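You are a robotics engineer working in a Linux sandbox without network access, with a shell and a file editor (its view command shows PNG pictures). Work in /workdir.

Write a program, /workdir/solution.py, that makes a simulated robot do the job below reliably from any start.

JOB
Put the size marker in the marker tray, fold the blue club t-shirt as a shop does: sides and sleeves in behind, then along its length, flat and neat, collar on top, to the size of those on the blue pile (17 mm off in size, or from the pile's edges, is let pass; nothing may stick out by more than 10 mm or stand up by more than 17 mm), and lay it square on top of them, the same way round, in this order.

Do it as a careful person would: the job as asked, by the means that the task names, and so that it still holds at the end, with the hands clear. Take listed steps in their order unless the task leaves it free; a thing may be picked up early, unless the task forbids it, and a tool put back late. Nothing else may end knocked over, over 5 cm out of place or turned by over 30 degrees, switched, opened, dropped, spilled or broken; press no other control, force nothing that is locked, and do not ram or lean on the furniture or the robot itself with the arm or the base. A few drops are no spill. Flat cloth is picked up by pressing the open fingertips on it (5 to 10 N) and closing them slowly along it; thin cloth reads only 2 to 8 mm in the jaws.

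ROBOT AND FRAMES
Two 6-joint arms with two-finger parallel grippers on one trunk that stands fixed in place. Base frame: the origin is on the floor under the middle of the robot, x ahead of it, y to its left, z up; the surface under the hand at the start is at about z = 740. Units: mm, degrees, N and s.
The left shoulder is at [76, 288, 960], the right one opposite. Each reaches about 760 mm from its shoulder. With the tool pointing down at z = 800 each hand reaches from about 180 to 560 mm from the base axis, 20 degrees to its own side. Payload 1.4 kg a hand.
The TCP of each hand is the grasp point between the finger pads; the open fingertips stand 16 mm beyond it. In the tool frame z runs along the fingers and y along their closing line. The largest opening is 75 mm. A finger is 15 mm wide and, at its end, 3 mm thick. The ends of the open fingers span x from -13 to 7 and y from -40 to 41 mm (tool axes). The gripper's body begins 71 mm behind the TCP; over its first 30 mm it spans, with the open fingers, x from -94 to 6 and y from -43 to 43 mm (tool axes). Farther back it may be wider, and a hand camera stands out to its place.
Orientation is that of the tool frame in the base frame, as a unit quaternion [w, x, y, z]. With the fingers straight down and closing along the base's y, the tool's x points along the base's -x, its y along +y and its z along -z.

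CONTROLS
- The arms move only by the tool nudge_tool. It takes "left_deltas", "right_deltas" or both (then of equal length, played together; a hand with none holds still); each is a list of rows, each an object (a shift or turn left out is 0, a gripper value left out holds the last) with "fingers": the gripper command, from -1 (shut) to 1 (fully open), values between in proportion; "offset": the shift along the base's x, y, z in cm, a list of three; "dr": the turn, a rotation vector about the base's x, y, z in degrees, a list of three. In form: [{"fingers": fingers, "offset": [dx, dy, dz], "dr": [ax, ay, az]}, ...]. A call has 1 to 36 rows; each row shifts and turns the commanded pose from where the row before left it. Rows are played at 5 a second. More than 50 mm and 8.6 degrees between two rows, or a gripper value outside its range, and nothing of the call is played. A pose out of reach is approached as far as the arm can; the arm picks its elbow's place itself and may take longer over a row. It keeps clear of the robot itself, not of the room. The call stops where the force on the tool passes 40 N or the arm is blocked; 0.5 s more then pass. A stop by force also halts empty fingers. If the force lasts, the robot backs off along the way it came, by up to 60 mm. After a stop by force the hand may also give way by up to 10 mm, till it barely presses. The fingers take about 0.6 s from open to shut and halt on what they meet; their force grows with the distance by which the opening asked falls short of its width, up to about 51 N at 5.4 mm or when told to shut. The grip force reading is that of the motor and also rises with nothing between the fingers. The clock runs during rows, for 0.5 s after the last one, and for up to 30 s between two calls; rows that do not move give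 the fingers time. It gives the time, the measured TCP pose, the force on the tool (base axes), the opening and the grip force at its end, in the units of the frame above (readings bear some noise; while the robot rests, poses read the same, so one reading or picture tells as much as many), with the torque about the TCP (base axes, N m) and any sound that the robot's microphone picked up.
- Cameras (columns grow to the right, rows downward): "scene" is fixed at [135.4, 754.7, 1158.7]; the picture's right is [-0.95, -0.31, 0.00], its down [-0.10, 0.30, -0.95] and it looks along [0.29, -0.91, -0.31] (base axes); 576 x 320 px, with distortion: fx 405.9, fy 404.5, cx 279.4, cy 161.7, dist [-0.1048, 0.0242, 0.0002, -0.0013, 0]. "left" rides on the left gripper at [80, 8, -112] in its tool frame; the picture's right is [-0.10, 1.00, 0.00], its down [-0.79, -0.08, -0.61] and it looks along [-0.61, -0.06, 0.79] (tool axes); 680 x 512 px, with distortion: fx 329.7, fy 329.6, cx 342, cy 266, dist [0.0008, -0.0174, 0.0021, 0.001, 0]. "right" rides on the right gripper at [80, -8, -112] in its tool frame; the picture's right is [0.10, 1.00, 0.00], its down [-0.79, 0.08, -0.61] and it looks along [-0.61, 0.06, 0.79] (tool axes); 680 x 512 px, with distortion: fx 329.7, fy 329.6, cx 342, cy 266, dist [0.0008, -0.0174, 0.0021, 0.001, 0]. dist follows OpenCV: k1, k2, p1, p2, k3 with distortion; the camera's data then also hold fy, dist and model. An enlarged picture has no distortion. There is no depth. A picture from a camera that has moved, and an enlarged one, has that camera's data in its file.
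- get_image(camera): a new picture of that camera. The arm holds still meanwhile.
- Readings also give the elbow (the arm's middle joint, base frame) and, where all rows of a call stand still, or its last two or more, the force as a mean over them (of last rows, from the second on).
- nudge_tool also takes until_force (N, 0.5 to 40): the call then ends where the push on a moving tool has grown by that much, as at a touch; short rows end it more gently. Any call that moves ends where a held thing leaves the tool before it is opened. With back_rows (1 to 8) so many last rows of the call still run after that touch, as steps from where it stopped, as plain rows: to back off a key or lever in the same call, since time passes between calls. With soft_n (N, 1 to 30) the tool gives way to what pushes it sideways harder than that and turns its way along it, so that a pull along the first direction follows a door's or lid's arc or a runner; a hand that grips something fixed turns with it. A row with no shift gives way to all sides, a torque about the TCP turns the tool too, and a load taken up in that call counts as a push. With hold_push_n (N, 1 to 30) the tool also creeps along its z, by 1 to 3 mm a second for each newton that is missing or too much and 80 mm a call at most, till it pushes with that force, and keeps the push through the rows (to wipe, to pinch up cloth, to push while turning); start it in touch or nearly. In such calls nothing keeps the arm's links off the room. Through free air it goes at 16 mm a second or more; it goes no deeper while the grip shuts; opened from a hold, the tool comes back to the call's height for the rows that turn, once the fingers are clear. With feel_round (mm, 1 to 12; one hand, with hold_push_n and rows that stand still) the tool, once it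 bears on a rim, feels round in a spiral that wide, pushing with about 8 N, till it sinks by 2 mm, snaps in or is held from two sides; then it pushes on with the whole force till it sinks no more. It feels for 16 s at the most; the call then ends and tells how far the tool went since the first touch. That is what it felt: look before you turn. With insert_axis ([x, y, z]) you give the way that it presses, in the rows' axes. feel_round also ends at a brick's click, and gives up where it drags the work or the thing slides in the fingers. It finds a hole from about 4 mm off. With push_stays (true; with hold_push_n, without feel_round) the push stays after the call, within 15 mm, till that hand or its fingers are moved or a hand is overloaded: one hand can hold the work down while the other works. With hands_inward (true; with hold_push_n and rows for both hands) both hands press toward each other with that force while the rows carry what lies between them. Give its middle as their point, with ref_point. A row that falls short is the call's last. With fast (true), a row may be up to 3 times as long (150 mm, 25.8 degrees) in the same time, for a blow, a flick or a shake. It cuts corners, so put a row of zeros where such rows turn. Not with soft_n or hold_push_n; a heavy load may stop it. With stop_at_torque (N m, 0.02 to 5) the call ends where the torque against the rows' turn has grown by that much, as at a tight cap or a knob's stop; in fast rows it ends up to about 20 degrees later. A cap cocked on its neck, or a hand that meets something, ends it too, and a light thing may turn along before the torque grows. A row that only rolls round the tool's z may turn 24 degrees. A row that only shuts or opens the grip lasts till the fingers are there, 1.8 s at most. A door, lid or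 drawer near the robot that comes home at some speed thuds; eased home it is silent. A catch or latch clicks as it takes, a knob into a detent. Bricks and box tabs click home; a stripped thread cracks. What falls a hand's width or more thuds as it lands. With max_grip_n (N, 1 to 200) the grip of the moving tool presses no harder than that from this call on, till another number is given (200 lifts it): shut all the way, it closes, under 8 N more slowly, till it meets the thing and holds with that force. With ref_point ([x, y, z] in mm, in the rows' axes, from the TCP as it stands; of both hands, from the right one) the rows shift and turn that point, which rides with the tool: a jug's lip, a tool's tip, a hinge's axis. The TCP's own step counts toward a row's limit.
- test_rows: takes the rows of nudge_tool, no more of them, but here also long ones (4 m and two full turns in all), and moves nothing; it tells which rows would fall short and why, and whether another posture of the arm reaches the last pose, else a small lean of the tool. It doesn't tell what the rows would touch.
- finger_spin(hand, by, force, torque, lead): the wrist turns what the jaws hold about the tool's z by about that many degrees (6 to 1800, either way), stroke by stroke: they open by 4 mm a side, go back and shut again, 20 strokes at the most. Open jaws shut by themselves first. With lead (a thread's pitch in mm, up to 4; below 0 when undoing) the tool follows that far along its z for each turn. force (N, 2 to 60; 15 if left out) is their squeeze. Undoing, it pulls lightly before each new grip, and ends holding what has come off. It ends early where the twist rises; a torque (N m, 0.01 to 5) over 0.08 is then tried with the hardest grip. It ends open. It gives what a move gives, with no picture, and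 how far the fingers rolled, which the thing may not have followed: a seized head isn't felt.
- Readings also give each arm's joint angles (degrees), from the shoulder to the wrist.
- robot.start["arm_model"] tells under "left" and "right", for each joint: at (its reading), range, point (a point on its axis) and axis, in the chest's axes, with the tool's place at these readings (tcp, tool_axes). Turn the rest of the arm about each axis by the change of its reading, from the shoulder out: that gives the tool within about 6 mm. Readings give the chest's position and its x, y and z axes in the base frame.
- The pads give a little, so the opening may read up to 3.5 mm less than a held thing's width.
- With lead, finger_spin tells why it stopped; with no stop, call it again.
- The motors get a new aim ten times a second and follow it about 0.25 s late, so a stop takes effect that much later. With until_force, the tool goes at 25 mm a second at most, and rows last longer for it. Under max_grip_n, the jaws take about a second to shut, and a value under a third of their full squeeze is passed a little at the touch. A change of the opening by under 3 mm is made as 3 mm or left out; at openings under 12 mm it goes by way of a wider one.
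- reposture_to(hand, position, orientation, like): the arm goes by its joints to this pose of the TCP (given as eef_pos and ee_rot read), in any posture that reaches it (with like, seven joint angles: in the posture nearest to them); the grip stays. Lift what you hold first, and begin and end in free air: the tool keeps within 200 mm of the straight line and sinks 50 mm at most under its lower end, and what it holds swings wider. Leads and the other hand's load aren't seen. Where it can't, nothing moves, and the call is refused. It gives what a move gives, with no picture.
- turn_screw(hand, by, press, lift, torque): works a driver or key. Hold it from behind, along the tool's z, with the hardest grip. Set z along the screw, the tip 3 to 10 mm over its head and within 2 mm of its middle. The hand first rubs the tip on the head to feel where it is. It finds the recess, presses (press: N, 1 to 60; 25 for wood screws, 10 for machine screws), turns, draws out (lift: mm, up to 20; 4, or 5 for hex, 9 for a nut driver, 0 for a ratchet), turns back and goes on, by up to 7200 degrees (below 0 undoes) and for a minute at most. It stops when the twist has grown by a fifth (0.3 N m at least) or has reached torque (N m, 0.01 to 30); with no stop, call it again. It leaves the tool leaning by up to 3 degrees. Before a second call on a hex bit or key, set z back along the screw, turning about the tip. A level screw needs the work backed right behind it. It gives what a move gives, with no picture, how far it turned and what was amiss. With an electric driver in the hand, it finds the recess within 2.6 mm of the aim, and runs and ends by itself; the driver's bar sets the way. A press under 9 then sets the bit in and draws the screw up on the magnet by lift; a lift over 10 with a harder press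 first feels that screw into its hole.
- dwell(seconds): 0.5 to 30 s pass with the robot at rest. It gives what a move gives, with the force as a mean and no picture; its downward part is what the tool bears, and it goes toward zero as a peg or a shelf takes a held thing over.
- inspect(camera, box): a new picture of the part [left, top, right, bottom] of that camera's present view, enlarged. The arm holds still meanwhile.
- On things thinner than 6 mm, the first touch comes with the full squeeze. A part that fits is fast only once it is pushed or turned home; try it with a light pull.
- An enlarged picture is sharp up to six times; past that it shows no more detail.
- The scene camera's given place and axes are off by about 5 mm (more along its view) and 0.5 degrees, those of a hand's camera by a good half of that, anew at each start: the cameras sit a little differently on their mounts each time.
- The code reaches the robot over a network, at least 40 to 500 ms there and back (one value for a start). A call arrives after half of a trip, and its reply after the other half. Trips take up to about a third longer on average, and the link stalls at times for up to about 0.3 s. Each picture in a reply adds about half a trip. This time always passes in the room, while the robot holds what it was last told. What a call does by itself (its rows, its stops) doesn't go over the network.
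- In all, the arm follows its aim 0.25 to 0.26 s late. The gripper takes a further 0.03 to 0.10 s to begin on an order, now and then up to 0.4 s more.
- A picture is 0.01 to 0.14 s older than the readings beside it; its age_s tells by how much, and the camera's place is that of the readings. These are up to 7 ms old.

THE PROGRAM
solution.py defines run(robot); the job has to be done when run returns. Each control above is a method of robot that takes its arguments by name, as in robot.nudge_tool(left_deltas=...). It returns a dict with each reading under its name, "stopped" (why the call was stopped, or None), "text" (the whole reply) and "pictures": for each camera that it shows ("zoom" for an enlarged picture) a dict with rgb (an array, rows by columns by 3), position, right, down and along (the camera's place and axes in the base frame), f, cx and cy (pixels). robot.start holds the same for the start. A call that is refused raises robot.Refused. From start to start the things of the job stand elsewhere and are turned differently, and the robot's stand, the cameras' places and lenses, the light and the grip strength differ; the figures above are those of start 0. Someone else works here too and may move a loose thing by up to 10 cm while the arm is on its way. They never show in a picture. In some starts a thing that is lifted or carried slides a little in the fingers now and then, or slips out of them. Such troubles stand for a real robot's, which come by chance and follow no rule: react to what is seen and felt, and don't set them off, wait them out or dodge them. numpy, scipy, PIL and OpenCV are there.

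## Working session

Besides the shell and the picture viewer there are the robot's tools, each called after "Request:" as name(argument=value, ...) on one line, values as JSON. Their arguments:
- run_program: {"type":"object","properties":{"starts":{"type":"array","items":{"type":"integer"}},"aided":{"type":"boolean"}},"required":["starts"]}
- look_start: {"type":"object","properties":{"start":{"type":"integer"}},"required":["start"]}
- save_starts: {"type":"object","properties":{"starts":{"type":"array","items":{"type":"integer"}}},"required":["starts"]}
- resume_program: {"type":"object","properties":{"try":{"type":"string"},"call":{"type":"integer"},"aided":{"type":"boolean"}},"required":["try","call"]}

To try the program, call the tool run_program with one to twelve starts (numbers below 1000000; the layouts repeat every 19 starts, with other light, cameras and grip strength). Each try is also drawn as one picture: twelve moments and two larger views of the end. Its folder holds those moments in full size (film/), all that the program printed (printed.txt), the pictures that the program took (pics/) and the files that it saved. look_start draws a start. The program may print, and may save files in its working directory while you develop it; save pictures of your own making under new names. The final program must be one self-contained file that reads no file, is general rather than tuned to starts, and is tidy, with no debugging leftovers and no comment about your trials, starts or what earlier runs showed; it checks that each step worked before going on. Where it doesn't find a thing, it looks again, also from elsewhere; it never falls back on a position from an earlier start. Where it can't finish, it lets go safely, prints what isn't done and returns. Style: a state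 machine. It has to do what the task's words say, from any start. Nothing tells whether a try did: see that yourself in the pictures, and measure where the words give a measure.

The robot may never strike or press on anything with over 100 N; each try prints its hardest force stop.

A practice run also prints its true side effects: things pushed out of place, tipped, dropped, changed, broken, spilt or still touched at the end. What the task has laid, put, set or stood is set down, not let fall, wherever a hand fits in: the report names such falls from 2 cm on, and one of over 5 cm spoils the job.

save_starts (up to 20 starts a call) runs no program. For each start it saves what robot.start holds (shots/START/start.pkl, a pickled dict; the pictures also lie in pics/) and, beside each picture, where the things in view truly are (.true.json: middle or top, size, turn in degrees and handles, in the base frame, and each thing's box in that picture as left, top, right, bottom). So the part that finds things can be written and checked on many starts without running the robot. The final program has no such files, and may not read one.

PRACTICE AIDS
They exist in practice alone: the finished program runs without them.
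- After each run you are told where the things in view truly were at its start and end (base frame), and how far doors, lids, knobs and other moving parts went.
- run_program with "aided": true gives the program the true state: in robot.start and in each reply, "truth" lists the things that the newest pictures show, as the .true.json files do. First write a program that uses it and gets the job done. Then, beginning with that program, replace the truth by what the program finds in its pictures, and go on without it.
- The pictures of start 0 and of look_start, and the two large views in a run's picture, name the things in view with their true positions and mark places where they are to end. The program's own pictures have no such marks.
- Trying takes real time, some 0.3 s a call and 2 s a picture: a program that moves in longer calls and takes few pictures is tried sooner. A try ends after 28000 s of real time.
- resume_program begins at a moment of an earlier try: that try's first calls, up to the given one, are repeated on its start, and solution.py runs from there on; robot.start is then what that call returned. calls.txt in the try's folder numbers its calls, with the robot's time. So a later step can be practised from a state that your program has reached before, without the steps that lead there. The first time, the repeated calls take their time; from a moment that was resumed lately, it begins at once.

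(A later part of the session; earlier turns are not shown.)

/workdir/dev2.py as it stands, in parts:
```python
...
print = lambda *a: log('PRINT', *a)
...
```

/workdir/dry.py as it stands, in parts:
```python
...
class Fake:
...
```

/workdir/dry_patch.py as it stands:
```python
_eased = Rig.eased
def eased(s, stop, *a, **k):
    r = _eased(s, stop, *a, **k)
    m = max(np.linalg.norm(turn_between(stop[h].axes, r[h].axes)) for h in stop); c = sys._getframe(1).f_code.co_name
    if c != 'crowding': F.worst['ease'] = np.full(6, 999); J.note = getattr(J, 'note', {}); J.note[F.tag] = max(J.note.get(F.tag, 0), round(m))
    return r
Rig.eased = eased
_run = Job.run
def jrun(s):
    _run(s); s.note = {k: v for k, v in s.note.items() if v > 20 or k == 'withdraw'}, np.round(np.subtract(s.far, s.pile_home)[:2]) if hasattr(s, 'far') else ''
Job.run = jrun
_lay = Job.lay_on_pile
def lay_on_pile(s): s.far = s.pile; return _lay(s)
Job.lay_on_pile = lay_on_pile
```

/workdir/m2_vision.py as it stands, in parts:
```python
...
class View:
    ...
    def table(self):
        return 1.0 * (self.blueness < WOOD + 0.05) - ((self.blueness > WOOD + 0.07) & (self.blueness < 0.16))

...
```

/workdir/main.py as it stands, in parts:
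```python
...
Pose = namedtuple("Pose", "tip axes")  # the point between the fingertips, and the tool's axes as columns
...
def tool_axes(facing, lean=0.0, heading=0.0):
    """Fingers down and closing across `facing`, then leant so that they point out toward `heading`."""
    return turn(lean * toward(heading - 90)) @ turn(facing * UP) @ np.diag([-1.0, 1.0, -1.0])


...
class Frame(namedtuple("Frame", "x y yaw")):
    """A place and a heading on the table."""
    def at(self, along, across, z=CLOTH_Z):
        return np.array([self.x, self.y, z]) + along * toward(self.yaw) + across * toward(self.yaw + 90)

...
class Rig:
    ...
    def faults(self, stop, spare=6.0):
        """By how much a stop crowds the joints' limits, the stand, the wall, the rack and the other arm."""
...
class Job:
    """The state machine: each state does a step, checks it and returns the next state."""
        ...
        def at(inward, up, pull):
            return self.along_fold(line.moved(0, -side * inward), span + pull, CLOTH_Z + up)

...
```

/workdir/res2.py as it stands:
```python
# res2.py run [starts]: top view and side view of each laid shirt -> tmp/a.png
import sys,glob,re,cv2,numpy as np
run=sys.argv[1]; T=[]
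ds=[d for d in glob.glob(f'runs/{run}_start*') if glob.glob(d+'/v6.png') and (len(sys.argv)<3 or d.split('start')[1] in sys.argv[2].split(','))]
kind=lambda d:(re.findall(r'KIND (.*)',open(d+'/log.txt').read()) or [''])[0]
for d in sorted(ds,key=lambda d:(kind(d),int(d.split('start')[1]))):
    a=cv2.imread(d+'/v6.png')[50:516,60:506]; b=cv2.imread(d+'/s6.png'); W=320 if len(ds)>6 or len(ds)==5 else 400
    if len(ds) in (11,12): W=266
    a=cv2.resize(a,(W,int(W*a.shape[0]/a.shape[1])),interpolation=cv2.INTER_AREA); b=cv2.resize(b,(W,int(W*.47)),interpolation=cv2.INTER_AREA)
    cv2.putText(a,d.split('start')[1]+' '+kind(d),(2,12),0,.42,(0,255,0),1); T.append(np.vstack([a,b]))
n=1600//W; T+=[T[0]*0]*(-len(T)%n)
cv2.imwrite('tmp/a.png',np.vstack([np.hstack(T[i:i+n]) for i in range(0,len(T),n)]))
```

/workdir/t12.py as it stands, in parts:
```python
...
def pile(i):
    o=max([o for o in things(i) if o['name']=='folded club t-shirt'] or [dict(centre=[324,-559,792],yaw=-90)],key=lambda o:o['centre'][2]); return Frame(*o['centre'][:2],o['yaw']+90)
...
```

Request:
run_program(starts=[171,173,176,178,179,180,181,184,185,186,188,196], aided=true)

```text
start 171: the program ran to its end; ended at 360 s after 175 calls; force stops 0; side effects: none; picture: runs/069_start171/film.png
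truly, at the start (base frame, mm): size marker middle [284.0, -279.0, 812.0], turned -88.0 degrees; tray top [555.0, -275.0, 744.0], turned -90.0 degrees; blue club t-shirt middle [505.0, 131.0, 742.0], its own corners (two of the hem, then the upper outer ends) [[273.0, 297.0, 742.0], [274.0, -36.0, 742.0], [621.0, -121.0, 743.0], [619.0, 384.0, 743.0]], the middle of its top edge [708.0, 132.0, 742.0], 100% lying open; folded club t-shirt middle [330.0, -278.0, 792.0], turned -88.0 degrees; folded club t-shirt middle [337.0, -271.0, 771.0], turned -87.0 degrees; folded club t-shirt middle [331.0, -279.0, 750.0], turned -90.0 degrees; marker tray middle [555.0, -275.0, 748.0], turned -90.0 degrees
truly, at the end (base frame, mm): size marker middle [561.0, -276.0, 754.0], turned 1.0 degrees; tray top [555.0, -275.0, 744.0], turned -90.0 degrees; blue club t-shirt middle [314.0, -285.0, 815.0], its own corners (two of the hem, then the upper outer ends) [[403.0, -238.0, 812.0], [408.0, -316.0, 809.0], [355.0, -227.0, 818.0], [376.0, -271.0, 808.0]], the middle of its top edge [432.0, -296.0, 804.0], 28% lying open; folded club t-shirt middle [325.0, -285.0, 792.0], turned -88.0 degrees; folded club t-shirt middle [332.0, -280.0, 771.0], turned -87.0 degrees; folded club t-shirt middle [327.0, -280.0, 750.0], turned -88.0 degrees; marker tray middle [555.0, -275.0, 748.0], turned -90.0 degrees

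start 173: the program ran to its end; ended at 381 s after 199 calls; force stops 0; side effects: none; picture: runs/069_start173/film.png
truly, at the start (base frame, mm): size marker middle [253.0, -257.0, 812.0], turned -92.0 degrees; tray top [505.0, -275.0, 744.0], turned -90.0 degrees; blue club t-shirt middle [412.0, 132.0, 742.0], its own corners (two of the hem, then the upper outer ends) [[180.0, 298.0, 742.0], [181.0, -35.0, 742.0], [528.0, -120.0, 743.0], [526.0, 385.0, 743.0]], the middle of its top edge [615.0, 133.0, 742.0], 100% lying open; folded club t-shirt middle [299.0, -260.0, 792.0], turned -92.0 degrees; folded club t-shirt middle [304.0, -256.0, 771.0], turned -91.0 degrees; folded club t-shirt middle [298.0, -264.0, 750.0], turned -94.0 degrees; marker tray middle [505.0, -275.0, 748.0], turned -90.0 degrees
truly, at the end (base frame, mm): size marker middle [506.0, -278.0, 754.0], turned 179.0 degrees; tray top [505.0, -275.0, 744.0], turned -90.0 degrees; blue club t-shirt middle [284.0, -267.0, 815.0], its own corners (two of the hem, then the upper outer ends) [[386.0, -231.0, 805.0], [373.0, -289.0, 820.0], [335.0, -215.0, 816.0], [324.0, -274.0, 825.0]], the middle of its top edge [396.0, -283.0, 808.0], 27% lying open; folded club t-shirt middle [305.0, -265.0, 792.0], turned -92.0 degrees; folded club t-shirt middle [310.0, -266.0, 771.0], turned -91.0 degrees; folded club t-shirt middle [304.0, -267.0, 750.0], turned -93.0 degrees; marker tray middle [505.0, -275.0, 748.0], turned -90.0 degrees

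start 176: the program ran to its end; ended at 340 s after 172 calls; force stops 0; side effects: none; picture: runs/069_start176/film.png
truly, at the start (base frame, mm): size marker middle [255.0, -299.0, 812.0], turned -87.0 degrees; tray top [505.0, -275.0, 744.0], turned -90.0 degrees; blue club t-shirt middle [429.0, 168.0, 742.0], its own corners (two of the hem, then the upper outer ends) [[202.0, 340.0, 742.0], [194.0, 7.0, 742.0], [538.0, -87.0, 743.0], [550.0, 417.0, 743.0]], the middle of its top edge [632.0, 163.0, 742.0], 100% lying open; folded club t-shirt middle [300.0, -297.0, 792.0], turned -87.0 degrees; folded club t-shirt middle [307.0, -289.0, 771.0], turned -86.0 degrees; folded club t-shirt middle [302.0, -297.0, 750.0], turned -88.0 degrees; marker tray middle [505.0, -275.0, 748.0], turned -90.0 degrees
truly, at the end (base frame, mm): size marker middle [507.0, -277.0, 754.0], turned 2.0 degrees; tray top [505.0, -275.0, 744.0], turned -90.0 degrees; blue club t-shirt middle [301.0, -312.0, 816.0], its own corners (two of the hem, then the upper outer ends) [[390.0, -263.0, 807.0], [394.0, -341.0, 809.0], [337.0, -251.0, 816.0], [368.0, -295.0, 808.0]], the middle of its top edge [418.0, -317.0, 804.0], 28% lying open; folded club t-shirt middle [319.0, -306.0, 792.0], turned -86.0 degrees; folded club t-shirt middle [325.0, -299.0, 771.0], turned -85.0 degrees; folded club t-shirt middle [320.0, -300.0, 750.0], turned -87.0 degrees; marker tray middle [505.0, -275.0, 748.0], turned -90.0 degrees

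start 178: the program ran to its end; ended at 359 s after 157 calls; force stops 0; side effects: none; picture: runs/069_start178/film.png
truly, at the start (base frame, mm): size marker middle [295.0, -206.0, 812.0], turned -95.0 degrees; tray top [555.0, -325.0, 744.0], turned -90.0 degrees; blue club t-shirt middle [477.0, 132.0, 742.0], its own corners (two of the hem, then the upper outer ends) [[234.0, 281.0, 742.0], [259.0, -51.0, 742.0], [610.0, -111.0, 743.0], [573.0, 393.0, 743.0]], the middle of its top edge [679.0, 148.0, 742.0], 100% lying open; folded club t-shirt middle [340.0, -211.0, 792.0], turned -95.0 degrees; folded club t-shirt middle [346.0, -209.0, 771.0], turned -94.0 degrees; folded club t-shirt middle [340.0, -217.0, 750.0], turned -96.0 degrees; marker tray middle [555.0, -325.0, 748.0], turned -90.0 degrees
truly, at the end (base frame, mm): size marker middle [559.0, -328.0, 754.0], turned 179.0 degrees; tray top [555.0, -325.0, 744.0], turned -90.0 degrees; blue club t-shirt middle [322.0, -214.0, 817.0], its own corners (two of the hem, then the upper outer ends) [[413.0, -176.0, 809.0], [397.0, -274.0, 818.0], [369.0, -168.0, 820.0], [384.0, -217.0, 808.0]], the middle of its top edge [435.0, -248.0, 804.0], 28% lying open; folded club t-shirt middle [342.0, -211.0, 792.0], turned -95.0 degrees; folded club t-shirt middle [347.0, -209.0, 771.0], turned -94.0 degrees; folded club t-shirt middle [341.0, -217.0, 750.0], turned -96.0 degrees; marker tray middle [555.0, -325.0, 748.0], turned -90.0 degrees

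start 179: the program ran to its end; ended at 496 s after 191 calls; force stops 0; side effects: none; picture: runs/069_start179/film.png
truly, at the start (base frame, mm): size marker middle [279.0, -558.0, 812.0], turned -90.0 degrees; tray top [555.0, -525.0, 744.0], turned -90.0 degrees; blue club t-shirt middle [437.0, -112.0, 742.0], its own corners (two of the hem, then the upper outer ends) [[184.0, 19.0, 742.0], [232.0, -310.0, 742.0], [587.0, -345.0, 743.0], [514.0, 154.0, 743.0]], the middle of its top edge [638.0, -83.0, 742.0], 100% lying open; folded club t-shirt middle [324.0, -560.0, 792.0], turned -90.0 degrees; folded club t-shirt middle [332.0, -554.0, 771.0], turned -89.0 degrees; folded club t-shirt middle [324.0, -562.0, 750.0], turned -92.0 degrees
truly, at the end (base frame, mm): size marker middle [554.0, -529.0, 754.0], turned 0.0 degrees; tray top [555.0, -525.0, 744.0], turned -90.0 degrees; blue club t-shirt middle [297.0, -560.0, 817.0], its own corners (two of the hem, then the upper outer ends) [[394.0, -495.0, 814.0], [358.0, -577.0, 805.0], [353.0, -511.0, 827.0], [375.0, -568.0, 803.0]], the middle of its top edge [412.0, -579.0, 804.0], 29% lying open; folded club t-shirt middle [311.0, -554.0, 792.0], turned -90.0 degrees; folded club t-shirt middle [319.0, -553.0, 771.0], turned -89.0 degrees; folded club t-shirt middle [314.0, -552.0, 750.0], turned -90.0 degrees

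start 180: the program ran to its end; ended at 396 s after 159 calls; force stops 0; side effects: none; picture: runs/069_start180/film.png
truly, at the start (base frame, mm): size marker middle [297.0, -262.0, 812.0], turned -86.0 degrees; tray top [555.0, -325.0, 744.0], turned -90.0 degrees; blue club t-shirt middle [500.0, 104.0, 742.0], its own corners (two of the hem, then the upper outer ends) [[292.0, 299.0, 742.0], [249.0, -31.0, 742.0], [581.0, -161.0, 743.0], [647.0, 339.0, 743.0]], the middle of its top edge [701.0, 78.0, 742.0], 100% lying open; folded club t-shirt middle [342.0, -259.0, 792.0], turned -85.0 degrees; folded club t-shirt middle [349.0, -250.0, 771.0], turned -84.0 degrees; folded club t-shirt middle [344.0, -258.0, 750.0], turned -87.0 degrees; marker tray middle [555.0, -325.0, 748.0], turned -90.0 degrees
truly, at the end (base frame, mm): size marker middle [559.0, -327.0, 754.0], turned 1.0 degrees; tray top [555.0, -325.0, 744.0], turned -90.0 degrees; blue club t-shirt middle [330.0, -263.0, 816.0], its own corners (two of the hem, then the upper outer ends) [[411.0, -204.0, 807.0], [433.0, -321.0, 808.0], [365.0, -199.0, 820.0], [390.0, -248.0, 810.0]], the middle of its top edge [448.0, -273.0, 804.0], 29% lying open; folded club t-shirt middle [343.0, -259.0, 792.0], turned -85.0 degrees; folded club t-shirt middle [350.0, -250.0, 771.0], turned -84.0 degrees; folded club t-shirt middle [345.0, -258.0, 750.0], turned -87.0 degrees; marker tray middle [555.0, -325.0, 748.0], turned -90.0 degrees

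start 181: the program ran to its end; ended at 359 s after 169 calls; force stops 0; side effects: none; picture: runs/069_start181/film.png
truly, at the start (base frame, mm): size marker middle [303.0, -291.0, 812.0], turned -96.0 degrees; tray top [555.0, -325.0, 744.0], turned -90.0 degrees; blue club t-shirt middle [466.0, 71.0, 742.0], its own corners (two of the hem, then the upper outer ends) [[220.0, 215.0, 742.0], [252.0, -116.0, 742.0], [604.0, -169.0, 743.0], [556.0, 334.0, 743.0]], the middle of its top edge [668.0, 91.0, 742.0], 100% lying open; folded club t-shirt middle [348.0, -297.0, 792.0], turned -96.0 degrees; folded club t-shirt middle [354.0, -296.0, 771.0], turned -95.0 degrees; folded club t-shirt middle [347.0, -304.0, 750.0], turned -98.0 degrees; marker tray middle [555.0, -325.0, 748.0], turned -90.0 degrees
truly, at the end (base frame, mm): size marker middle [559.0, -327.0, 754.0], turned 1.0 degrees; tray top [555.0, -325.0, 744.0], turned -90.0 degrees; blue club t-shirt middle [329.0, -294.0, 815.0], its own corners (two of the hem, then the upper outer ends) [[417.0, -265.0, 814.0], [414.0, -343.0, 808.0], [383.0, -244.0, 821.0], [408.0, -314.0, 809.0]], the middle of its top edge [443.0, -325.0, 804.0], 29% lying open; folded club t-shirt middle [340.0, -302.0, 792.0], turned -97.0 degrees; folded club t-shirt middle [346.0, -306.0, 771.0], turned -96.0 degrees; folded club t-shirt middle [341.0, -308.0, 750.0], turned -98.0 degrees; marker tray middle [555.0, -325.0, 748.0], turned -90.0 degrees

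start 184: the program ran to its end; ended at 374 s after 190 calls; force stops 0; side effects: none; picture: runs/069_start184/film.png
truly, at the start (base frame, mm): size marker middle [251.0, -256.0, 812.0], turned -90.0 degrees; tray top [505.0, -325.0, 744.0], turned -90.0 degrees; blue club t-shirt middle [451.0, 65.0, 742.0], its own corners (two of the hem, then the upper outer ends) [[208.0, 215.0, 742.0], [232.0, -117.0, 742.0], [583.0, -178.0, 743.0], [548.0, 325.0, 743.0]], the middle of its top edge [653.0, 80.0, 742.0], 100% lying open; folded club t-shirt middle [296.0, -257.0, 792.0], turned -90.0 degrees; folded club t-shirt middle [304.0, -251.0, 771.0], turned -89.0 degrees; folded club t-shirt middle [296.0, -260.0, 750.0], turned -91.0 degrees; marker tray middle [505.0, -325.0, 748.0], turned -90.0 degrees
truly, at the end (base frame, mm): size marker middle [510.0, -329.0, 754.0], turned -1.0 degrees; tray top [505.0, -325.0, 744.0], turned -90.0 degrees; blue club t-shirt middle [284.0, -257.0, 816.0], its own corners (two of the hem, then the upper outer ends) [[369.0, -223.0, 821.0], [386.0, -309.0, 813.0], [327.0, -196.0, 821.0], [347.0, -239.0, 810.0]], the middle of its top edge [397.0, -265.0, 804.0], 28% lying open; folded club t-shirt middle [300.0, -257.0, 792.0], turned -89.0 degrees; folded club t-shirt middle [307.0, -251.0, 771.0], turned -88.0 degrees; folded club t-shirt middle [299.0, -259.0, 750.0], turned -91.0 degrees; marker tray middle [505.0, -325.0, 748.0], turned -90.0 degrees

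start 185: the program ran to its end; ended at 448 s after 185 calls; force stops 0; side effects: none; picture: runs/069_start185/film.png
truly, at the start (base frame, mm): size marker middle [348.0, -388.0, 812.0], turned -96.0 degrees; tray top [605.0, -375.0, 744.0], turned -90.0 degrees; blue club t-shirt middle [530.0, 53.0, 742.0], its own corners (two of the hem, then the upper outer ends) [[273.0, 177.0, 742.0], [331.0, -151.0, 742.0], [686.0, -176.0, 743.0], [600.0, 321.0, 743.0]], the middle of its top edge [730.0, 88.0, 742.0], 100% lying open; folded club t-shirt middle [393.0, -393.0, 792.0], turned -96.0 degrees; folded club t-shirt middle [399.0, -393.0, 771.0], turned -95.0 degrees; folded club t-shirt middle [393.0, -400.0, 750.0], turned -97.0 degrees; marker tray middle [605.0, -375.0, 748.0], turned -90.0 degrees
truly, at the end (base frame, mm): size marker middle [607.0, -376.0, 754.0], turned 0.0 degrees; tray top [605.0, -375.0, 744.0], turned -90.0 degrees; blue club t-shirt middle [351.0, -397.0, 816.0], its own corners (two of the hem, then the upper outer ends) [[449.0, -373.0, 809.0], [438.0, -446.0, 815.0], [404.0, -350.0, 821.0], [418.0, -400.0, 808.0]], the middle of its top edge [464.0, -424.0, 804.0], 28% lying open; folded club t-shirt middle [369.0, -397.0, 792.0], turned -97.0 degrees; folded club t-shirt middle [375.0, -400.0, 771.0], turned -96.0 degrees; folded club t-shirt middle [370.0, -400.0, 750.0], turned -96.0 degrees

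start 186: the program ran to its end; ended at 354 s after 174 calls; force stops 0; side effects: none; picture: runs/069_start186/film.png
truly, at the start (base frame, mm): size marker middle [282.0, -316.0, 812.0], turned -88.0 degrees; tray top [555.0, -325.0, 744.0], turned -90.0 degrees; blue club t-shirt middle [506.0, 99.0, 742.0], its own corners (two of the hem, then the upper outer ends) [[246.0, 216.0, 742.0], [313.0, -110.0, 742.0], [669.0, -125.0, 743.0], [568.0, 369.0, 743.0]], the middle of its top edge [705.0, 140.0, 742.0], 100% lying open; folded club t-shirt middle [327.0, -315.0, 792.0], turned -88.0 degrees; folded club t-shirt middle [335.0, -307.0, 771.0], turned -86.0 degrees; folded club t-shirt middle [329.0, -316.0, 750.0], turned -89.0 degrees; marker tray middle [555.0, -325.0, 748.0], turned -90.0 degrees
truly, at the end (base frame, mm): size marker middle [562.0, -327.0, 754.0], turned 1.0 degrees; tray top [555.0, -325.0, 744.0], turned -90.0 degrees; blue club t-shirt middle [301.0, -324.0, 815.0], its own corners (two of the hem, then the upper outer ends) [[386.0, -304.0, 818.0], [394.0, -350.0, 813.0], [347.0, -261.0, 822.0], [377.0, -349.0, 816.0]], the middle of its top edge [414.0, -345.0, 804.0], 27% lying open; folded club t-shirt middle [319.0, -322.0, 792.0], turned -88.0 degrees; folded club t-shirt middle [327.0, -317.0, 771.0], turned -87.0 degrees; folded club t-shirt middle [322.0, -320.0, 750.0], turned -89.0 degrees; marker tray middle [555.0, -325.0, 748.0], turned -90.0 degrees

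start 188: the program ran to its end; ended at 335 s after 148 calls; force stops 0; side effects: cs tee is still touched; picture: runs/069_start188/film.png
truly, at the start (base frame, mm): size marker middle [289.0, -290.0, 812.0], turned -82.0 degrees; tray top [555.0, -325.0, 744.0], turned -90.0 degrees; blue club t-shirt middle [470.0, 109.0, 742.0], its own corners (two of the hem, then the upper outer ends) [[211.0, 228.0, 742.0], [274.0, -98.0, 742.0], [631.0, -117.0, 743.0], [534.0, 378.0, 743.0]], the middle of its top edge [669.0, 148.0, 742.0], 100% lying open; folded club t-shirt middle [334.0, -285.0, 792.0], turned -82.0 degrees; folded club t-shirt middle [340.0, -274.0, 771.0], turned -81.0 degrees; folded club t-shirt middle [336.0, -282.0, 750.0], turned -84.0 degrees; marker tray middle [555.0, -325.0, 748.0], turned -90.0 degrees
truly, at the end (base frame, mm): size marker middle [557.0, -326.0, 754.0], turned 0.0 degrees; tray top [555.0, -325.0, 744.0], turned -90.0 degrees; blue club t-shirt middle [312.0, -291.0, 816.0], its own corners (two of the hem, then the upper outer ends) [[403.0, -237.0, 810.0], [401.0, -308.0, 818.0], [356.0, -241.0, 822.0], [375.0, -270.0, 808.0]], the middle of its top edge [426.0, -288.0, 804.0], 28% lying open; folded club t-shirt middle [334.0, -285.0, 792.0], turned -82.0 degrees; folded club t-shirt middle [340.0, -274.0, 771.0], turned -81.0 degrees; folded club t-shirt middle [336.0, -282.0, 750.0], turned -84.0 degrees; marker tray middle [555.0, -325.0, 748.0], turned -90.0 degrees

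start 196: the program ran to its end; ended at 392 s after 192 calls; force stops 0; side effects: none; picture: runs/069_start196/film.png
truly, at the start (base frame, mm): size marker middle [256.0, -283.0, 812.0], turned -97.0 degrees; tray top [505.0, -275.0, 744.0], turned -90.0 degrees; blue club t-shirt middle [464.0, 171.0, 742.0], its own corners (two of the hem, then the upper outer ends) [[187.0, 241.0, 742.0], [309.0, -69.0, 742.0], [663.0, -22.0, 743.0], [478.0, 448.0, 743.0]], the middle of its top edge [653.0, 245.0, 742.0], 100% lying open; folded club t-shirt middle [301.0, -289.0, 792.0], turned -97.0 degrees; folded club t-shirt middle [307.0, -290.0, 771.0], turned -96.0 degrees; folded club t-shirt middle [301.0, -297.0, 750.0], turned -98.0 degrees; marker tray middle [505.0, -275.0, 748.0], turned -90.0 degrees
truly, at the end (base frame, mm): size marker middle [511.0, -275.0, 754.0], turned -178.0 degrees; tray top [505.0, -275.0, 744.0], turned -90.0 degrees; blue club t-shirt middle [291.0, -294.0, 815.0], its own corners (two of the hem, then the upper outer ends) [[376.0, -268.0, 814.0], [379.0, -334.0, 812.0], [356.0, -264.0, 822.0], [367.0, -290.0, 809.0]], the middle of its top edge [403.0, -323.0, 804.0], 29% lying open; folded club t-shirt middle [308.0, -291.0, 792.0], turned -97.0 degrees; folded club t-shirt middle [311.0, -296.0, 771.0], turned -96.0 degrees; folded club t-shirt middle [305.0, -296.0, 750.0], turned -98.0 degrees; marker tray middle [505.0, -275.0, 748.0], turned -90.0 degrees
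```

```bash
cd /workdir; for d in runs/069_start*; do echo ${d#*start} $(grep -h 'TIPS laid' $d/log.txt | sed 's/TIPS laid own//') $(grep -h -E 'OVERHANG|PRINT|CRASH' $d/log.txt | tr '\n' ' '| cut -c1-150); grep -A3 'withdraw\]' $d/log.txt | grep '!' ; done;  python3 res2.py 069
```

```text
171 [79, 47, 80, -31, 30, 60, 51, 15] neck [104, -12] top 838.0 mid 815.0 corners [102, -92, 94, 87, -120, 78, -117, -76] OVERHANG 2 0.65 PRINT Done.
173 [79, 37, 67, -22, 27, 52, 18, -8] neck [90, -15] top 837.0 mid 815.0 corners [80, 93, -117, 78, -124, -88, 82, -97] OVERHANG 5 0.67 PRINT Done.
176 [71, 40, 70, -39, 19, 56, 47, 9] neck [96, -16] top 837.0 mid 816.0 corners [92, -96, 88, 81, -119, 78, -122, -89] OVERHANG 4 0.66 PRINT Done.
178 [68, 42, 61, -57, 24, 46, 43, -1] neck [97, -28] top 840.0 mid 817.0 corners [91, 80, -116, 79, -109, -89, 95, -97] OVERHANG 9 0.69 PRINT Done.
179 [82, 64, 45, -19, 41, 47, 62, -10] neck [98, -21] top 841.0 mid 817.0 corners [85, 106, -114, 75, -121, -90, 90, -108] OVERHANG 11 0.61 PRINT Done.
180 [71, 52, 83, -67, 26, 61, 46, 10] neck [102, -20] top 836.0 mid 816.0 corners [95, -99, 98, 78, -117, 87, -113, -84] OVERHANG 8 0.62 PRINT Done.
181 [72, 47, 78, -32, 36, 63, 69, -3] neck [104, -10] top 838.0 mid 814.0 corners [79, 118, -122, 79, -113, -84, 103, -84] OVERHANG 15 0.63 PRINT Done.
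184 [71, 32, 86, -54, 30, 61, 49, 17] neck [98, -10] top 835.0 mid 816.0 corners [96, -95, 91, 89, -112, 84, -113, -84] PRINT move_marker: the size marker is no longer where it was OVERHANG 2 0.66 PRINT Done.
185 [80, 38, 77, -37, 32, 55, 51, 7] neck [100, -11] top 839.0 mid 816.0 corners [90, 97, -114, 83, -121, -80, 87, -100] OVERHANG 5 0.69 PRINT Done.
186 [66, 16, 72, -30, 29, 61, 55, -29] neck [92, -25] top 836.0 mid 815.0 corners [81, 96, -118, 82, -127, -77, 85, -102] OVERHANG 6 0.67 PRINT Done.
188 PRINT Giving up at the step withdraw PRINT Not done: fold the shirt; lay it on the pile
     ! left hand out of reach, approached as far as the arm can: row 6 (row 6: the arm would meet the robot's body; short by 3.0 mm and 6.0 degrees)
     ! left hand out of reach, approached as far as the arm can: row 1 (row 1: the arm would meet the robot's body; short by 2.0 mm and 5.0 degrees)
     ! left hand out of reach, approached as far as the arm can: row 1 (row 1: the arm would meet the robot's body; short by 2.0 mm and 6.0 degrees)
     ! left hand out of reach, approached as far as the arm can: row 1 (row 1: the arm would meet the robot's body; short by 3.0 mm and 6.0 degrees)
     ! left hand out of reach, approached as far as the arm can: row 1 (row 1: the arm would meet the robot's body; short by 3.0 mm and 6.0 degrees)
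196 [67, 34, 77, -31, 47, 36, 61, 11] neck [99, -19] top 836.0 mid 815.0 corners [85, 101, -117, 84, -120, -88, 90, -105] OVERHANG 14 0.64 PRINT Done.
```

View /workdir/tmp/a.png

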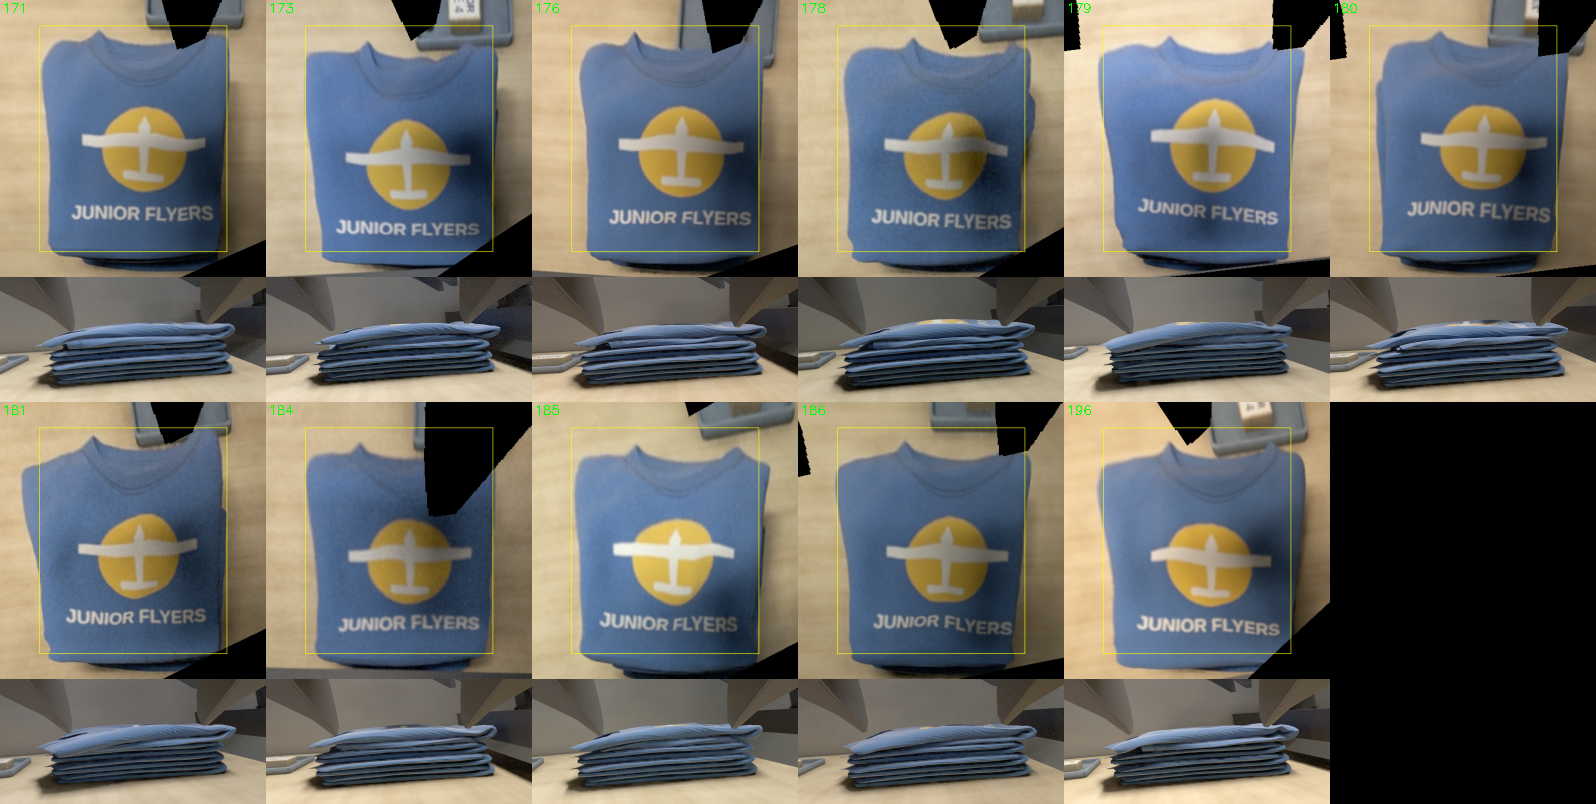

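```bash
cd /workdir; python3 outline.py 059; echo; python3 outline.py 069; grep -B3 -A3 'withdraw\]' runs/069_start188/log.txt | grep -v '!' | head -8 | cut -c1-200; grep SURVEY runs/069_start188/log.txt
```

```text
                        171 strip 172 L  86  85  88  91  89 R  87  89  93  99 101 W 174 174 181 190 190 far 122
                        173 strip 181 L  88  88  90  92  89 R  95  94  95  96  97 W 183 182 185 188 185 far 122
                        176 strip 174 L  79  79  82  84  84 R  95  92  92  96  97 W 174 171 175 180 181 far 120
                        178 strip 177 L  91  92  99 106  90 R  94  88  92  97  99 W 185 181 190 203 188 far 122
                        179 strip 170 L  85  84  87  92  91 R  88  88  94  98  98 W 173 172 181 190 190 far 123
                        180 strip 174 L  85  83  86  92  93 R  91  91  91  93  93 W 176 174 178 185 185 far 114
                        181 strip 173 L  92  93  97 104 104 R  88  90  92  90  89 W 180 182 189 194 192 far 113
                        184 strip 176 L  85  86  87  87  83 R  85  90   .   .   . W 171 175   .   .   . far 112
                        185 strip 179 L  93  90  91  96  95 R  97 100 104 104 104 W 190 191 195 200 199 far 113
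                        186 strip 165 L  79  80  81  84  83 R  85  86  89  93  96 W 164 167 171 177 178 far 118
                        188 strip 170 L  81  83  86  91  91 R  85  88  89  90   . W 166 171 175 181   . far 107
                        196 strip 180 L  93  93  95  98  92 R  94  96 100  95  92 W 187 189 194 193 184 far 114

                        171 strip 171 L  86  85  86  91  92 R  88  88  92  96  97 W 174 174 177 187 189 far 121
                        173 strip 168 L  80  86  92  96  95 R  94  93  97  98  99 W 173 179 189 194 194 far 109
                        176 strip 173 L  79  79  80  85  85 R  94  94  97  98  99 W 173 173 176 183 184 far 120
                        178 strip 174 L  85  83  84  88  86 R  89  90  98 101 100 W 174 173 182 189 186 far 114
                        179 strip 173 L  80  85  91  99 100 R  93  93  97 101 107 W 173 179 188 200 207 far 115
                        180 strip 177 L  82  84  88  88  81 R  93  95 100 104 106 W 175 179 188 192 187 far 121
                        181 strip 174 L  91  94 103 112 112 R  89  90  93  89  89 W 180 184 196 202 201 far 118
                        184 strip 175 L  84  83  87  93  94 R  90  92  94  96   . W 174 175 181 190   . far 108
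                        185 strip 174 L  85  87  88  92  88 R  93  96 100 101 104 W 177 183 188 193 192 far 111
                        186 strip 168 L  83  83  88  96  95 R  82  89  93  97 100 W 165 172 181 193 195 far 112
                        196 strip 172 L  85  86  92 101  98 R   . 100 105 108 108 W   . 186 197 209 206 far 109
135 [lay_on_pile/carry] t=309.3 rt=59  | l [260, -230, 881] F[-1, 3, 0] w7.5 | r [281, -358, 881] F[1, 0, 0] w7.1
136 [lay_on_pile/carry] t=311.7 rt=36  | l [231, -232, 822] F[-2, 3, 0] w7.5 | r [243, -361, 821] F[3, 0, 0] w7.1
137 [lay_on_pile/release/set_fingers] t=317.8 rt=72  | l [226, -230, 820] F[-1, 3, 1] w26.5 | r [244, -363, 821] F[1, -1, -1] w26.2
138 [withdraw] t=320.0 rt=29  | l [195, -232, 820] F[-2, 4, 1] w26.5 | r [213, -372, 823] F[2, 0, 0] w26.2
139 [withdraw] t=321.3 rt=14  | l [193, -231, 820] F[-2, 3, 1] w26.5 | r [210, -373, 822] F[-1, 1, 0] w26.2
140 [withdraw] t=322.5 rt=12  | l [193, -231, 820] F[-1, 3, 0] w26.5 | r [209, -374, 823] F[-2, 0, 0] w26.2
141 [withdraw] t=323.8 rt=11  | l [193, -232, 820] F[-1, 3, 1] w26.5 | r [207, -374, 823] F[-2, 0, -2] w26.2
142 [withdraw] t=325.1 rt=13  | l [193, -232, 820] F[-2, 4, 1] w26.5 | r [205, -375, 823] F[-2, 1, -1] w26.2
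SURVEY [453.9 111.9  11.3] [ 159.9  865.9 -500.1  455.9] misfit [0.8 1.  0.6 0.6 1.  0.5 0.9 1.1 0.9 1.1 0.8 0.6] [ 0.   0.6  0.1  6.3  1.5 -1.7 15.4  1.4  0.1 -0.1 -0.9 -0.1  1.9 -0.8 -2.4 -0.1 -0.1  0. ] [ 0.1  0.6  0.2 -0.2  0.6  5.2 -7.4 -1.4  5.9  0.1 -1.4  0.1  1.5  0.5 -4.5 -0.   0.2  0. ]
```

```bash
cd /workdir && for d in runs/059_start* runs/069_start*; do echo ${d#*runs/} $(grep -h -E 'TIPS (end|last)' $d/log.txt | sed 's/.*neck//; s/mid.*corners//' | tr '\n' '|') $(grep -c 'return_pile\]' $d/log.txt); done
```

```text
059_start171 [105, -19] top 837.0 [99, -99, 100, 79, -107, 83, -107, -83]| [106, -20] top 837.0 [101, -99, 100, 78, -108, 80, -107, -86]| 4
059_start173 [109, -7] top 837.0 [101, 82, -112, 79, -112, -92, 103, -95]| [109, -9] top 837.0 [102, 81, -112, 79, -112, -93, 102, -95]| 4
059_start176 [102, -17] top 840.0 [100, -96, 93, 77, -118, 72, -109, -92]| [104, -20] top 840.0 [99, -99, 95, 76, -116, 72, -109, -93]| 4
059_start178 [102, -19] top 846.0 [91, 90, -103, 86, -108, -93, 95, -99]| [102, -19] top 846.0 [91, 90, -103, 86, -108, -93, 95, -99]| 0
059_start179 [109, -11] top 836.0 [96, 89, -109, 79, -110, -83, 101, -96]| [109, -16] top 836.0 [99, -101, 97, 84, -109, 76, -112, -86]| 5
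059_start180 [102, -3] top 838.0 [106, -82, 90, 93, -108, 83, -112, -90]| [102, -3] top 838.0 [106, -82, 90, 93, -108, 83, -112, -90]| 0
059_start181 [103, -13] top 840.0 [85, 103, -117, 86, -109, -84, 98, -91]| [103, -13] top 840.0 [83, 101, -119, 83, -109, -87, 99, -90]| 4
059_start184 [101, -27] top 839.0 [97, -93, 87, 86, -114, 88, -111, -84]| [101, -27] top 839.0 [97, -93, 87, 86, -114, 88, -111, -84]| 0
059_start185 [99, -12] top 839.0 [90, 98, -113, 83, -117, -88, 90, -98]| [100, -15] top 839.0 [90, 94, -113, 81, -117, -91, 89, -101]| 4
059_start186 [99, -20] top 840.0 [100, -91, 94, 76, -116, 73, -113, -85]| [99, -22] top 840.0 [99, -92, 94, 74, -115, 73, -114, -85]| 4
059_start188 [93, -19] top 840.0 [97, -87, 85, 90, -111, 78, -109, -83]| [93, -19] top 840.0 [97, -87, 85, 90, -111, 78, -109, -83]| 0
059_start196 [105, -8] top 842.0 [94, 91, -112, 81, -105, -90, 104, -85]| [106, -8] top 842.0 [94, 91, -112, 79, -104, -91, 105, -85]| 4
069_start171 [106, -12] top 838.0 [104, -92, 95, 86, -119, 75, -115, -79]| [107, -15] top 838.0 [104, -95, 95, 84, -119, 73, -109, -86]| 4
069_start173 [91, -15] top 837.0 [81, 93, -116, 78, -123, -89, 83, -97]| [92, -15] top 837.0 [81, 94, -117, 78, -123, -89, 83, -97]| 4
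069_start176 [99, -17] top 837.0 [95, -97, 91, 81, -117, 76, -119, -91]| [98, -18] top 837.0 [94, -98, 90, 80, -117, 76, -120, -91]| 4
069_start178 [96, -29] top 840.0 [90, 79, -117, 78, -110, -90, 94, -98]| [96, -29] top 840.0 [90, 79, -117, 78, -110, -90, 94, -98]| 0
069_start179 [99, -21] top 841.0 [85, 105, -114, 73, -119, -92, 93, -108]| [101, -25] top 841.0 [85, 101, -113, 70, -119, -95, 91, -112]| 5
069_start180 [103, -23] top 836.0 [96, -102, 99, 76, -116, 84, -112, -87]| [103, -23] top 836.0 [96, -102, 99, 76, -116, 84, -112, -87]| 0
069_start181 [104, -8] top 838.0 [78, 120, -123, 79, -111, -84, 104, -81]| [105, -10] top 840.0 [85, 107, -121, 78, -112, -85, 104, -84]| 4
069_start184 [97, -10] top 835.0 [95, -95, 89, 89, -114, 83, -114, -85]| [97, -10] top 835.0 [95, -95, 89, 89, -114, 83, -114, -85]| 0
069_start185 [97, -14] top 839.0 [86, 94, -117, 79, -123, -83, 84, -103]| [98, -15] top 839.0 [86, 93, -117, 78, -122, -86, 85, -103]| 4
069_start186 [94, -24] top 836.0 [82, 97, -117, 81, -124, -78, 88, -101]| [94, -26] top 836.0 [87, -102, 82, 95, -117, 80, -125, -80]| 4
069_start188 [91, -16] top 838.0 [83, -101, 81, 91, -120, 86, -130, -87]| 0
069_start196 [97, -17] top 836.0 [82, 102, -120, 82, -121, -89, 89, -104]| [98, -20] top 836.0 [83, 97, -120, 80, -122, -93, 90, -108]| 4
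```

```bash
cd /workdir; sed -n '/^def find_pile/,$p' m2_vision.py; sed -n '/def edges/,/^def /p' m2_vision.py | head -70; cat > t44.py <<'E'
src=open('dry.py').read().split("def tagged")[0]; exec(src)
Y={0:60,1:40,2:50,5:80,6:90,8:210,10:40,11:30,12:50,14:130,15:50,16:20}; X={2:8,5:8,6:11}
names=[n for n in '1 2 3 4 5 6 stand wall rack'.split()]
for i in range(19):
    F=Fake(i); J=Job(F); rig=J.rig; rig.table=F.table
    P=Frame(F.pile.x+X.get(i,0),F.pile.y+Y.get(i,0)-10*(i in Y),F.pile.yaw); out=[]
    for side in (1,-1):
        for gap,z in ((35,880),(35,785),(8,785)):
            s={'right':Pose(P.at(38,side*(94.5+gap),z),tool_axes(P.yaw+side*90))}
            out.append(' '.join(f'{n}:{x:.0f}' for n,x in zip(names,rig.faults(s)) if x>.5) or '-')
    print(i,np.round(P),round(P.y-F.table.right),' | '.join(out))
E
python3 t44.py
```

```text
def find_pile(view, around):
    place, score = match([view], View.cloth, FOLDED, 20, PILE_Z - 6, around, 200, 4, range(-45, 46, 3))
    points, normals = view.edges(PILE_Z - 6, PILE_Z)
    on_top = place.local(points)[:, 0] > -85  # nearer than that, the shirts below show too
    if score < 0.52 or on_top.sum() < 100:
        return None
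    pile, misses = fit_edges((points[on_top], normals[on_top]), FOLDED, Shirt(place, []))
    return found(pile.frame, (misses < 4).sum() / ((misses < 25).sum() + 20), 0.6)


def find_laid(view, around, yaw):
    """The shirt on top of the pile, which points about that way."""
    return found(*match([view], View.cloth, LAID, 20, LAID_Z, around, 120, 3, yaw + np.arange(-12, 13, 3)), 0.42)


def overhang(view, pile):
    """How far cloth reaches out over the pile's edges, whether it lies high or low."""
    beyond = np.min([(np.abs(pile.local(view.edges(z, z)[0])) - PILE_HALF).max(axis=1) for z in (LAID_Z, CLOTH_Z)], 0)
    return np.sort(np.r_[np.zeros(8), beyond[beyond < 120]])[-8]


Shirt = namedtuple("Shirt", "frame folds")  # each fold: the bearing of its outward normal, its distance from the middle


def visible_edges(shape, folds=()):
    """Points on the edges that a shirt shows from above, their outward normals, and the fold they lie on or -1."""
    corners = [(corner, -1) for corner in shape.outline]
    for index, (angle, distance) in enumerate(folds):
        kept = []
        for (start, owner), (end, _) in zip(corners, corners[1:] + corners[:1]):
            before, after = start @ toward(angle)[:2] - distance, end @ toward(angle)[:2] - distance
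            if before <= 0:
                kept.append((start, owner))
            if (before <= 0) != (after <= 0):
                kept.append((start + before / (before - after) * (end - start), index if before <= 0 else owner))
        corners = kept
    points, normals, owners = [[shape.disc, 0] + DISC_RADIUS * CIRCLE], [-CIRCLE], [np.full(len(CIRCLE), -1)]
    for (start, owner), (end, _) in zip(corners, corners[1:] + corners[:1]):
        length = np.linalg.norm(end - start) + 1e-9
        shares = np.arange(0.75, length, 1.5) / length
        points.append(start + shares[:, None] * (end - start))
        normals.append(np.tile((end - start)[::-1] * [-1, 1] / length, (len(shares), 1)))
        owners.append(np.full(len(shares), owner))
    return np.vstack(points), np.vstack(normals), np.concatenate(owners)


def fit_edges(edges, shape, shirt, doubt=(100, 100, 30), fold_doubt=(10, 40)):
    """Moves a shirt and its folds onto the edges seen; also gives each edge point's distance from the result."""
    points, normals = edges
    frame, folds = shirt.frame, np.array(shirt.folds, float).reshape(-1, 2)
    prior = 12 / np.r_[doubt, np.tile(fold_doubt, len(folds))]
    moved = np.zeros(len(prior))
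    for reach in (30, 20, 14, 10, 7, 5, 4, 3, 3):
        model, outward, owners = visible_edges(shape, folds)
        local = frame.local(points)
        tree = cKDTree(np.c_[model, 20 * outward])
        distance, nearest = tree.query(np.c_[local, 20 * normals @ turn(frame.yaw * UP)[:2, :2]])
        normal, offset = outward[nearest], local - model[nearest]
        weight = (distance < 4 * reach + 10) / (1 + (offset ** 2).sum(1) / reach ** 2)
        slopes = np.c_[normal, np.radians(local[:, 0] * normal[:, 1] - local[:, 1] * normal[:, 0])]
        for index in range(len(folds)):
            slopes = np.c_[slopes, (owners[nearest] == index)[:, None] * np.c_[slopes[:, 2], np.ones(len(local))]]
        step = np.linalg.lstsq(np.vstack([slopes * weight[:, None], np.diag(prior)]),
                               np.r_[(offset * normal).sum(1) * weight, -prior * moved], rcond=None)[0]
        moved += step
        frame, folds = frame.moved(*step[:3]), folds + step[3:].reshape(-1, 2)
    return Shirt(frame, folds), np.linalg.norm(offset, axis=1)


def shirt_edges(view, shirt):
    """The edges in a view, at the heights that they and the print have after so many folds."""
    return view.edges(*[(CLOTH_Z, CLOTH_Z), (746, 750), (FOLDED_Z, 758)][len(shirt.folds)])


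def between_folds(shirt, along):
    """The middle of a shirt with both sides folded in, so far along it, and half its width there."""
    left, right = ((distance - along * np.cos(np.radians(angle))) / np.sin(np.radians(angle))
                   for angle, distance in shirt.folds)
    return shirt.frame.moved(along, (left + right) / 2, shirt.folds[:, 0].mean()), (left - right) / 2


# ---------------------------------------------------------------- the flat shirt as a measure

EDGE_POINTS, EDGE_NORMALS, _ = visible_edges(FLAT)
EDGE_TREE = cKDTree(EDGE_POINTS)

Fix = namedtuple("Fix", "centre axes weights share")


def fix_camera(view, shirt):
    """The camera's pose in the shirt's frame, from the outline, with weights that tell how well each part is known."""
    pixels, normals, _ = view.cloth_edges()
    if len(pixels) < 150:
        return None
    rays = [view.rays(pixels + step) for step in ((0, 0), (1, 0), (0, 1), normals)]
    start_centre, start_axes = np.r_[shirt.local(view.centre), view.centre[2]], turn(-shirt.yaw * UP) @ view.axes

    def cast(change, directions):
        return hit_plane(start_centre + change[:3], directions @ (turn(change[3:] / 5) @ start_axes).T, CLOTH_Z)[:, :2]

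    change = np.zeros(6)
    for reach in (40, 30, 20, 14, 10, 7, 5, 4, 3, 2, 1.5, 1, 1):
        points, beside, below, outward = (cast(change, directions) for directions in rays)
        distance, nearest = EDGE_TREE.query(points)
        normal = EDGE_NORMALS[nearest]
        per_pixel = np.hypot(((beside - points) * normal).sum(1), ((below - points) * normal).sum(1)) + 1e-6
        miss = ((points - EDGE_POINTS[nearest]) * normal).sum(1) / per_pixel
        far = np.maximum(np.abs(miss), (distance - 2) / per_pixel / 2)
        weight = (distance < 120) * (np.abs(((outward - points) * normal).sum(1)) > 0.7 * per_pixel)
        weight = weight / (1 + (far / reach) ** 2) ** 2
        slopes = np.stack([((cast(change + step, rays[0]) - points) * normal).sum(1) / per_pixel / 0.1
                           for step in 0.1 * np.eye(6)], 1)
        information = slopes.T @ (slopes * weight[:, None])
        damping = np.eye(6) * 3 * (reach / 22) ** 2
        change -= np.linalg.solve(information + damping, slopes.T @ (weight * miss) + damping @ change)
    if (far < 1.5).sum() < 150:
        return None
    doubt = 6 * np.linalg.inv(information + 1e-6 * np.eye(6)) + 0.25 * np.eye(6)
    return Fix(start_centre + change[:3], turn(change[3:] / 5) @ start_axes,
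               np.linalg.cholesky(np.linalg.inv(doubt)).T, (far < 1.5).mean())


def least_squares(residuals, start, rounds=6, step=0.01):
    """Gauss-Newton on residuals(x), which gives robustly weighted groups and a plain prior."""
    x = np.array(start, float)
    for done in range(rounds):
        groups, prior = residuals(x)
        size = np.sqrt((groups ** 2).mean(axis=1))
        weight = 1 / np.sqrt(1 + (size / (2 * max(np.median(size), 1))) ** 4)[:, None] if done else 1.0
        now = np.r_[(groups * weight).ravel(), prior]
        slopes = np.stack([(np.r_[(g * weight).ravel(), p] - now) / step
                           for g, p in (residuals(x + d) for d in step * np.eye(len(x)))], 1)
        x -= np.linalg.lstsq(slopes, now, rcond=None)[0]
    return x, np.sqrt((residuals(x)[0] ** 2).mean(axis=1))


def sight(view, shirt):
    """The camera fixed on the flat shirt's outline, or None."""
    fix = fix_camera(view, shirt)
    if fix is None or fix.share < 0.7:
        other = fix_camera(view, match_shirt([view])[0])
        if other is not None and (fix is None or other.share > fix.share):
            fix = other
    return fix if fix is not None and fix.share > 0.55 else None


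    def edges(self, z, print_z):
        """The cloth's edges as points on the table's plan, with their outward normals."""
        pixels, normals, printed = self.cloth_edges()
        if not len(pixels):
            return pixels, normals
        heights = np.where(printed, print_z, z)
        points = self.on_plane(pixels, heights)[:, :2]
        normals = (self.on_plane(pixels + normals[:, ::-1] * [1, -1], heights)[:, :2] - points)[:, ::-1] * [1, -1]
        return points, normals / (np.linalg.norm(normals, axis=1)[:, None] + 1e-9)


def hit_plane(centre, directions, z):
0 [ 330. -228.    2.] 222 - | - | - | wall:5 | wall:5 | -
1 [ 347. -240.   14.] 210 - | - | - | wall:6 | wall:6 | -
2 [ 307. -220.   -2.] 230 - | - | - | wall:3 | wall:3 | -
3 [ 337. -256.   -2.] 244 - | - | - | - | - | -
4 [ 373. -299.    3.] 251 - | - | - | - | - | -
5 [ 308. -227.    3.] 223 - | - | - | wall:4 | wall:4 | -
6 [ 312. -209.   -7.] 241 - | - | - | wall:1 | wall:1 | -
7 [ 340. -211.   -5.] 289 - | - | - | - | - | -
8 [ 324. -359.    0.] 341 - | - | - | - | - | -
9 [ 342. -259.    5.] 241 - | - | - | - | - | -
10 [ 348. -267.   -6.] 233 - | - | - | wall:3 | wall:3 | -
11 [ 345. -282.   10.] 218 - | - | - | wall:5 | wall:5 | -
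12 [ 346. -251.  -15.] 249 - | - | - | - | - | -
13 [ 296. -257.    0.] 243 - | - | - | - | - | -
14 [ 393. -273.   -6.] 277 - | - | - | - | - | -
15 [ 327. -275.    2.] 225 - | - | - | wall:4 | wall:4 | -
16 [ 319. -224.    0.] 226 - | - | - | wall:4 | wall:4 | -
17 [ 334. -285.    8.] 215 - | - | - | wall:6 | wall:6 | -
18 [ 346. -286.   12.] 214 - | - | - | wall:5 | wall:5 | -
```

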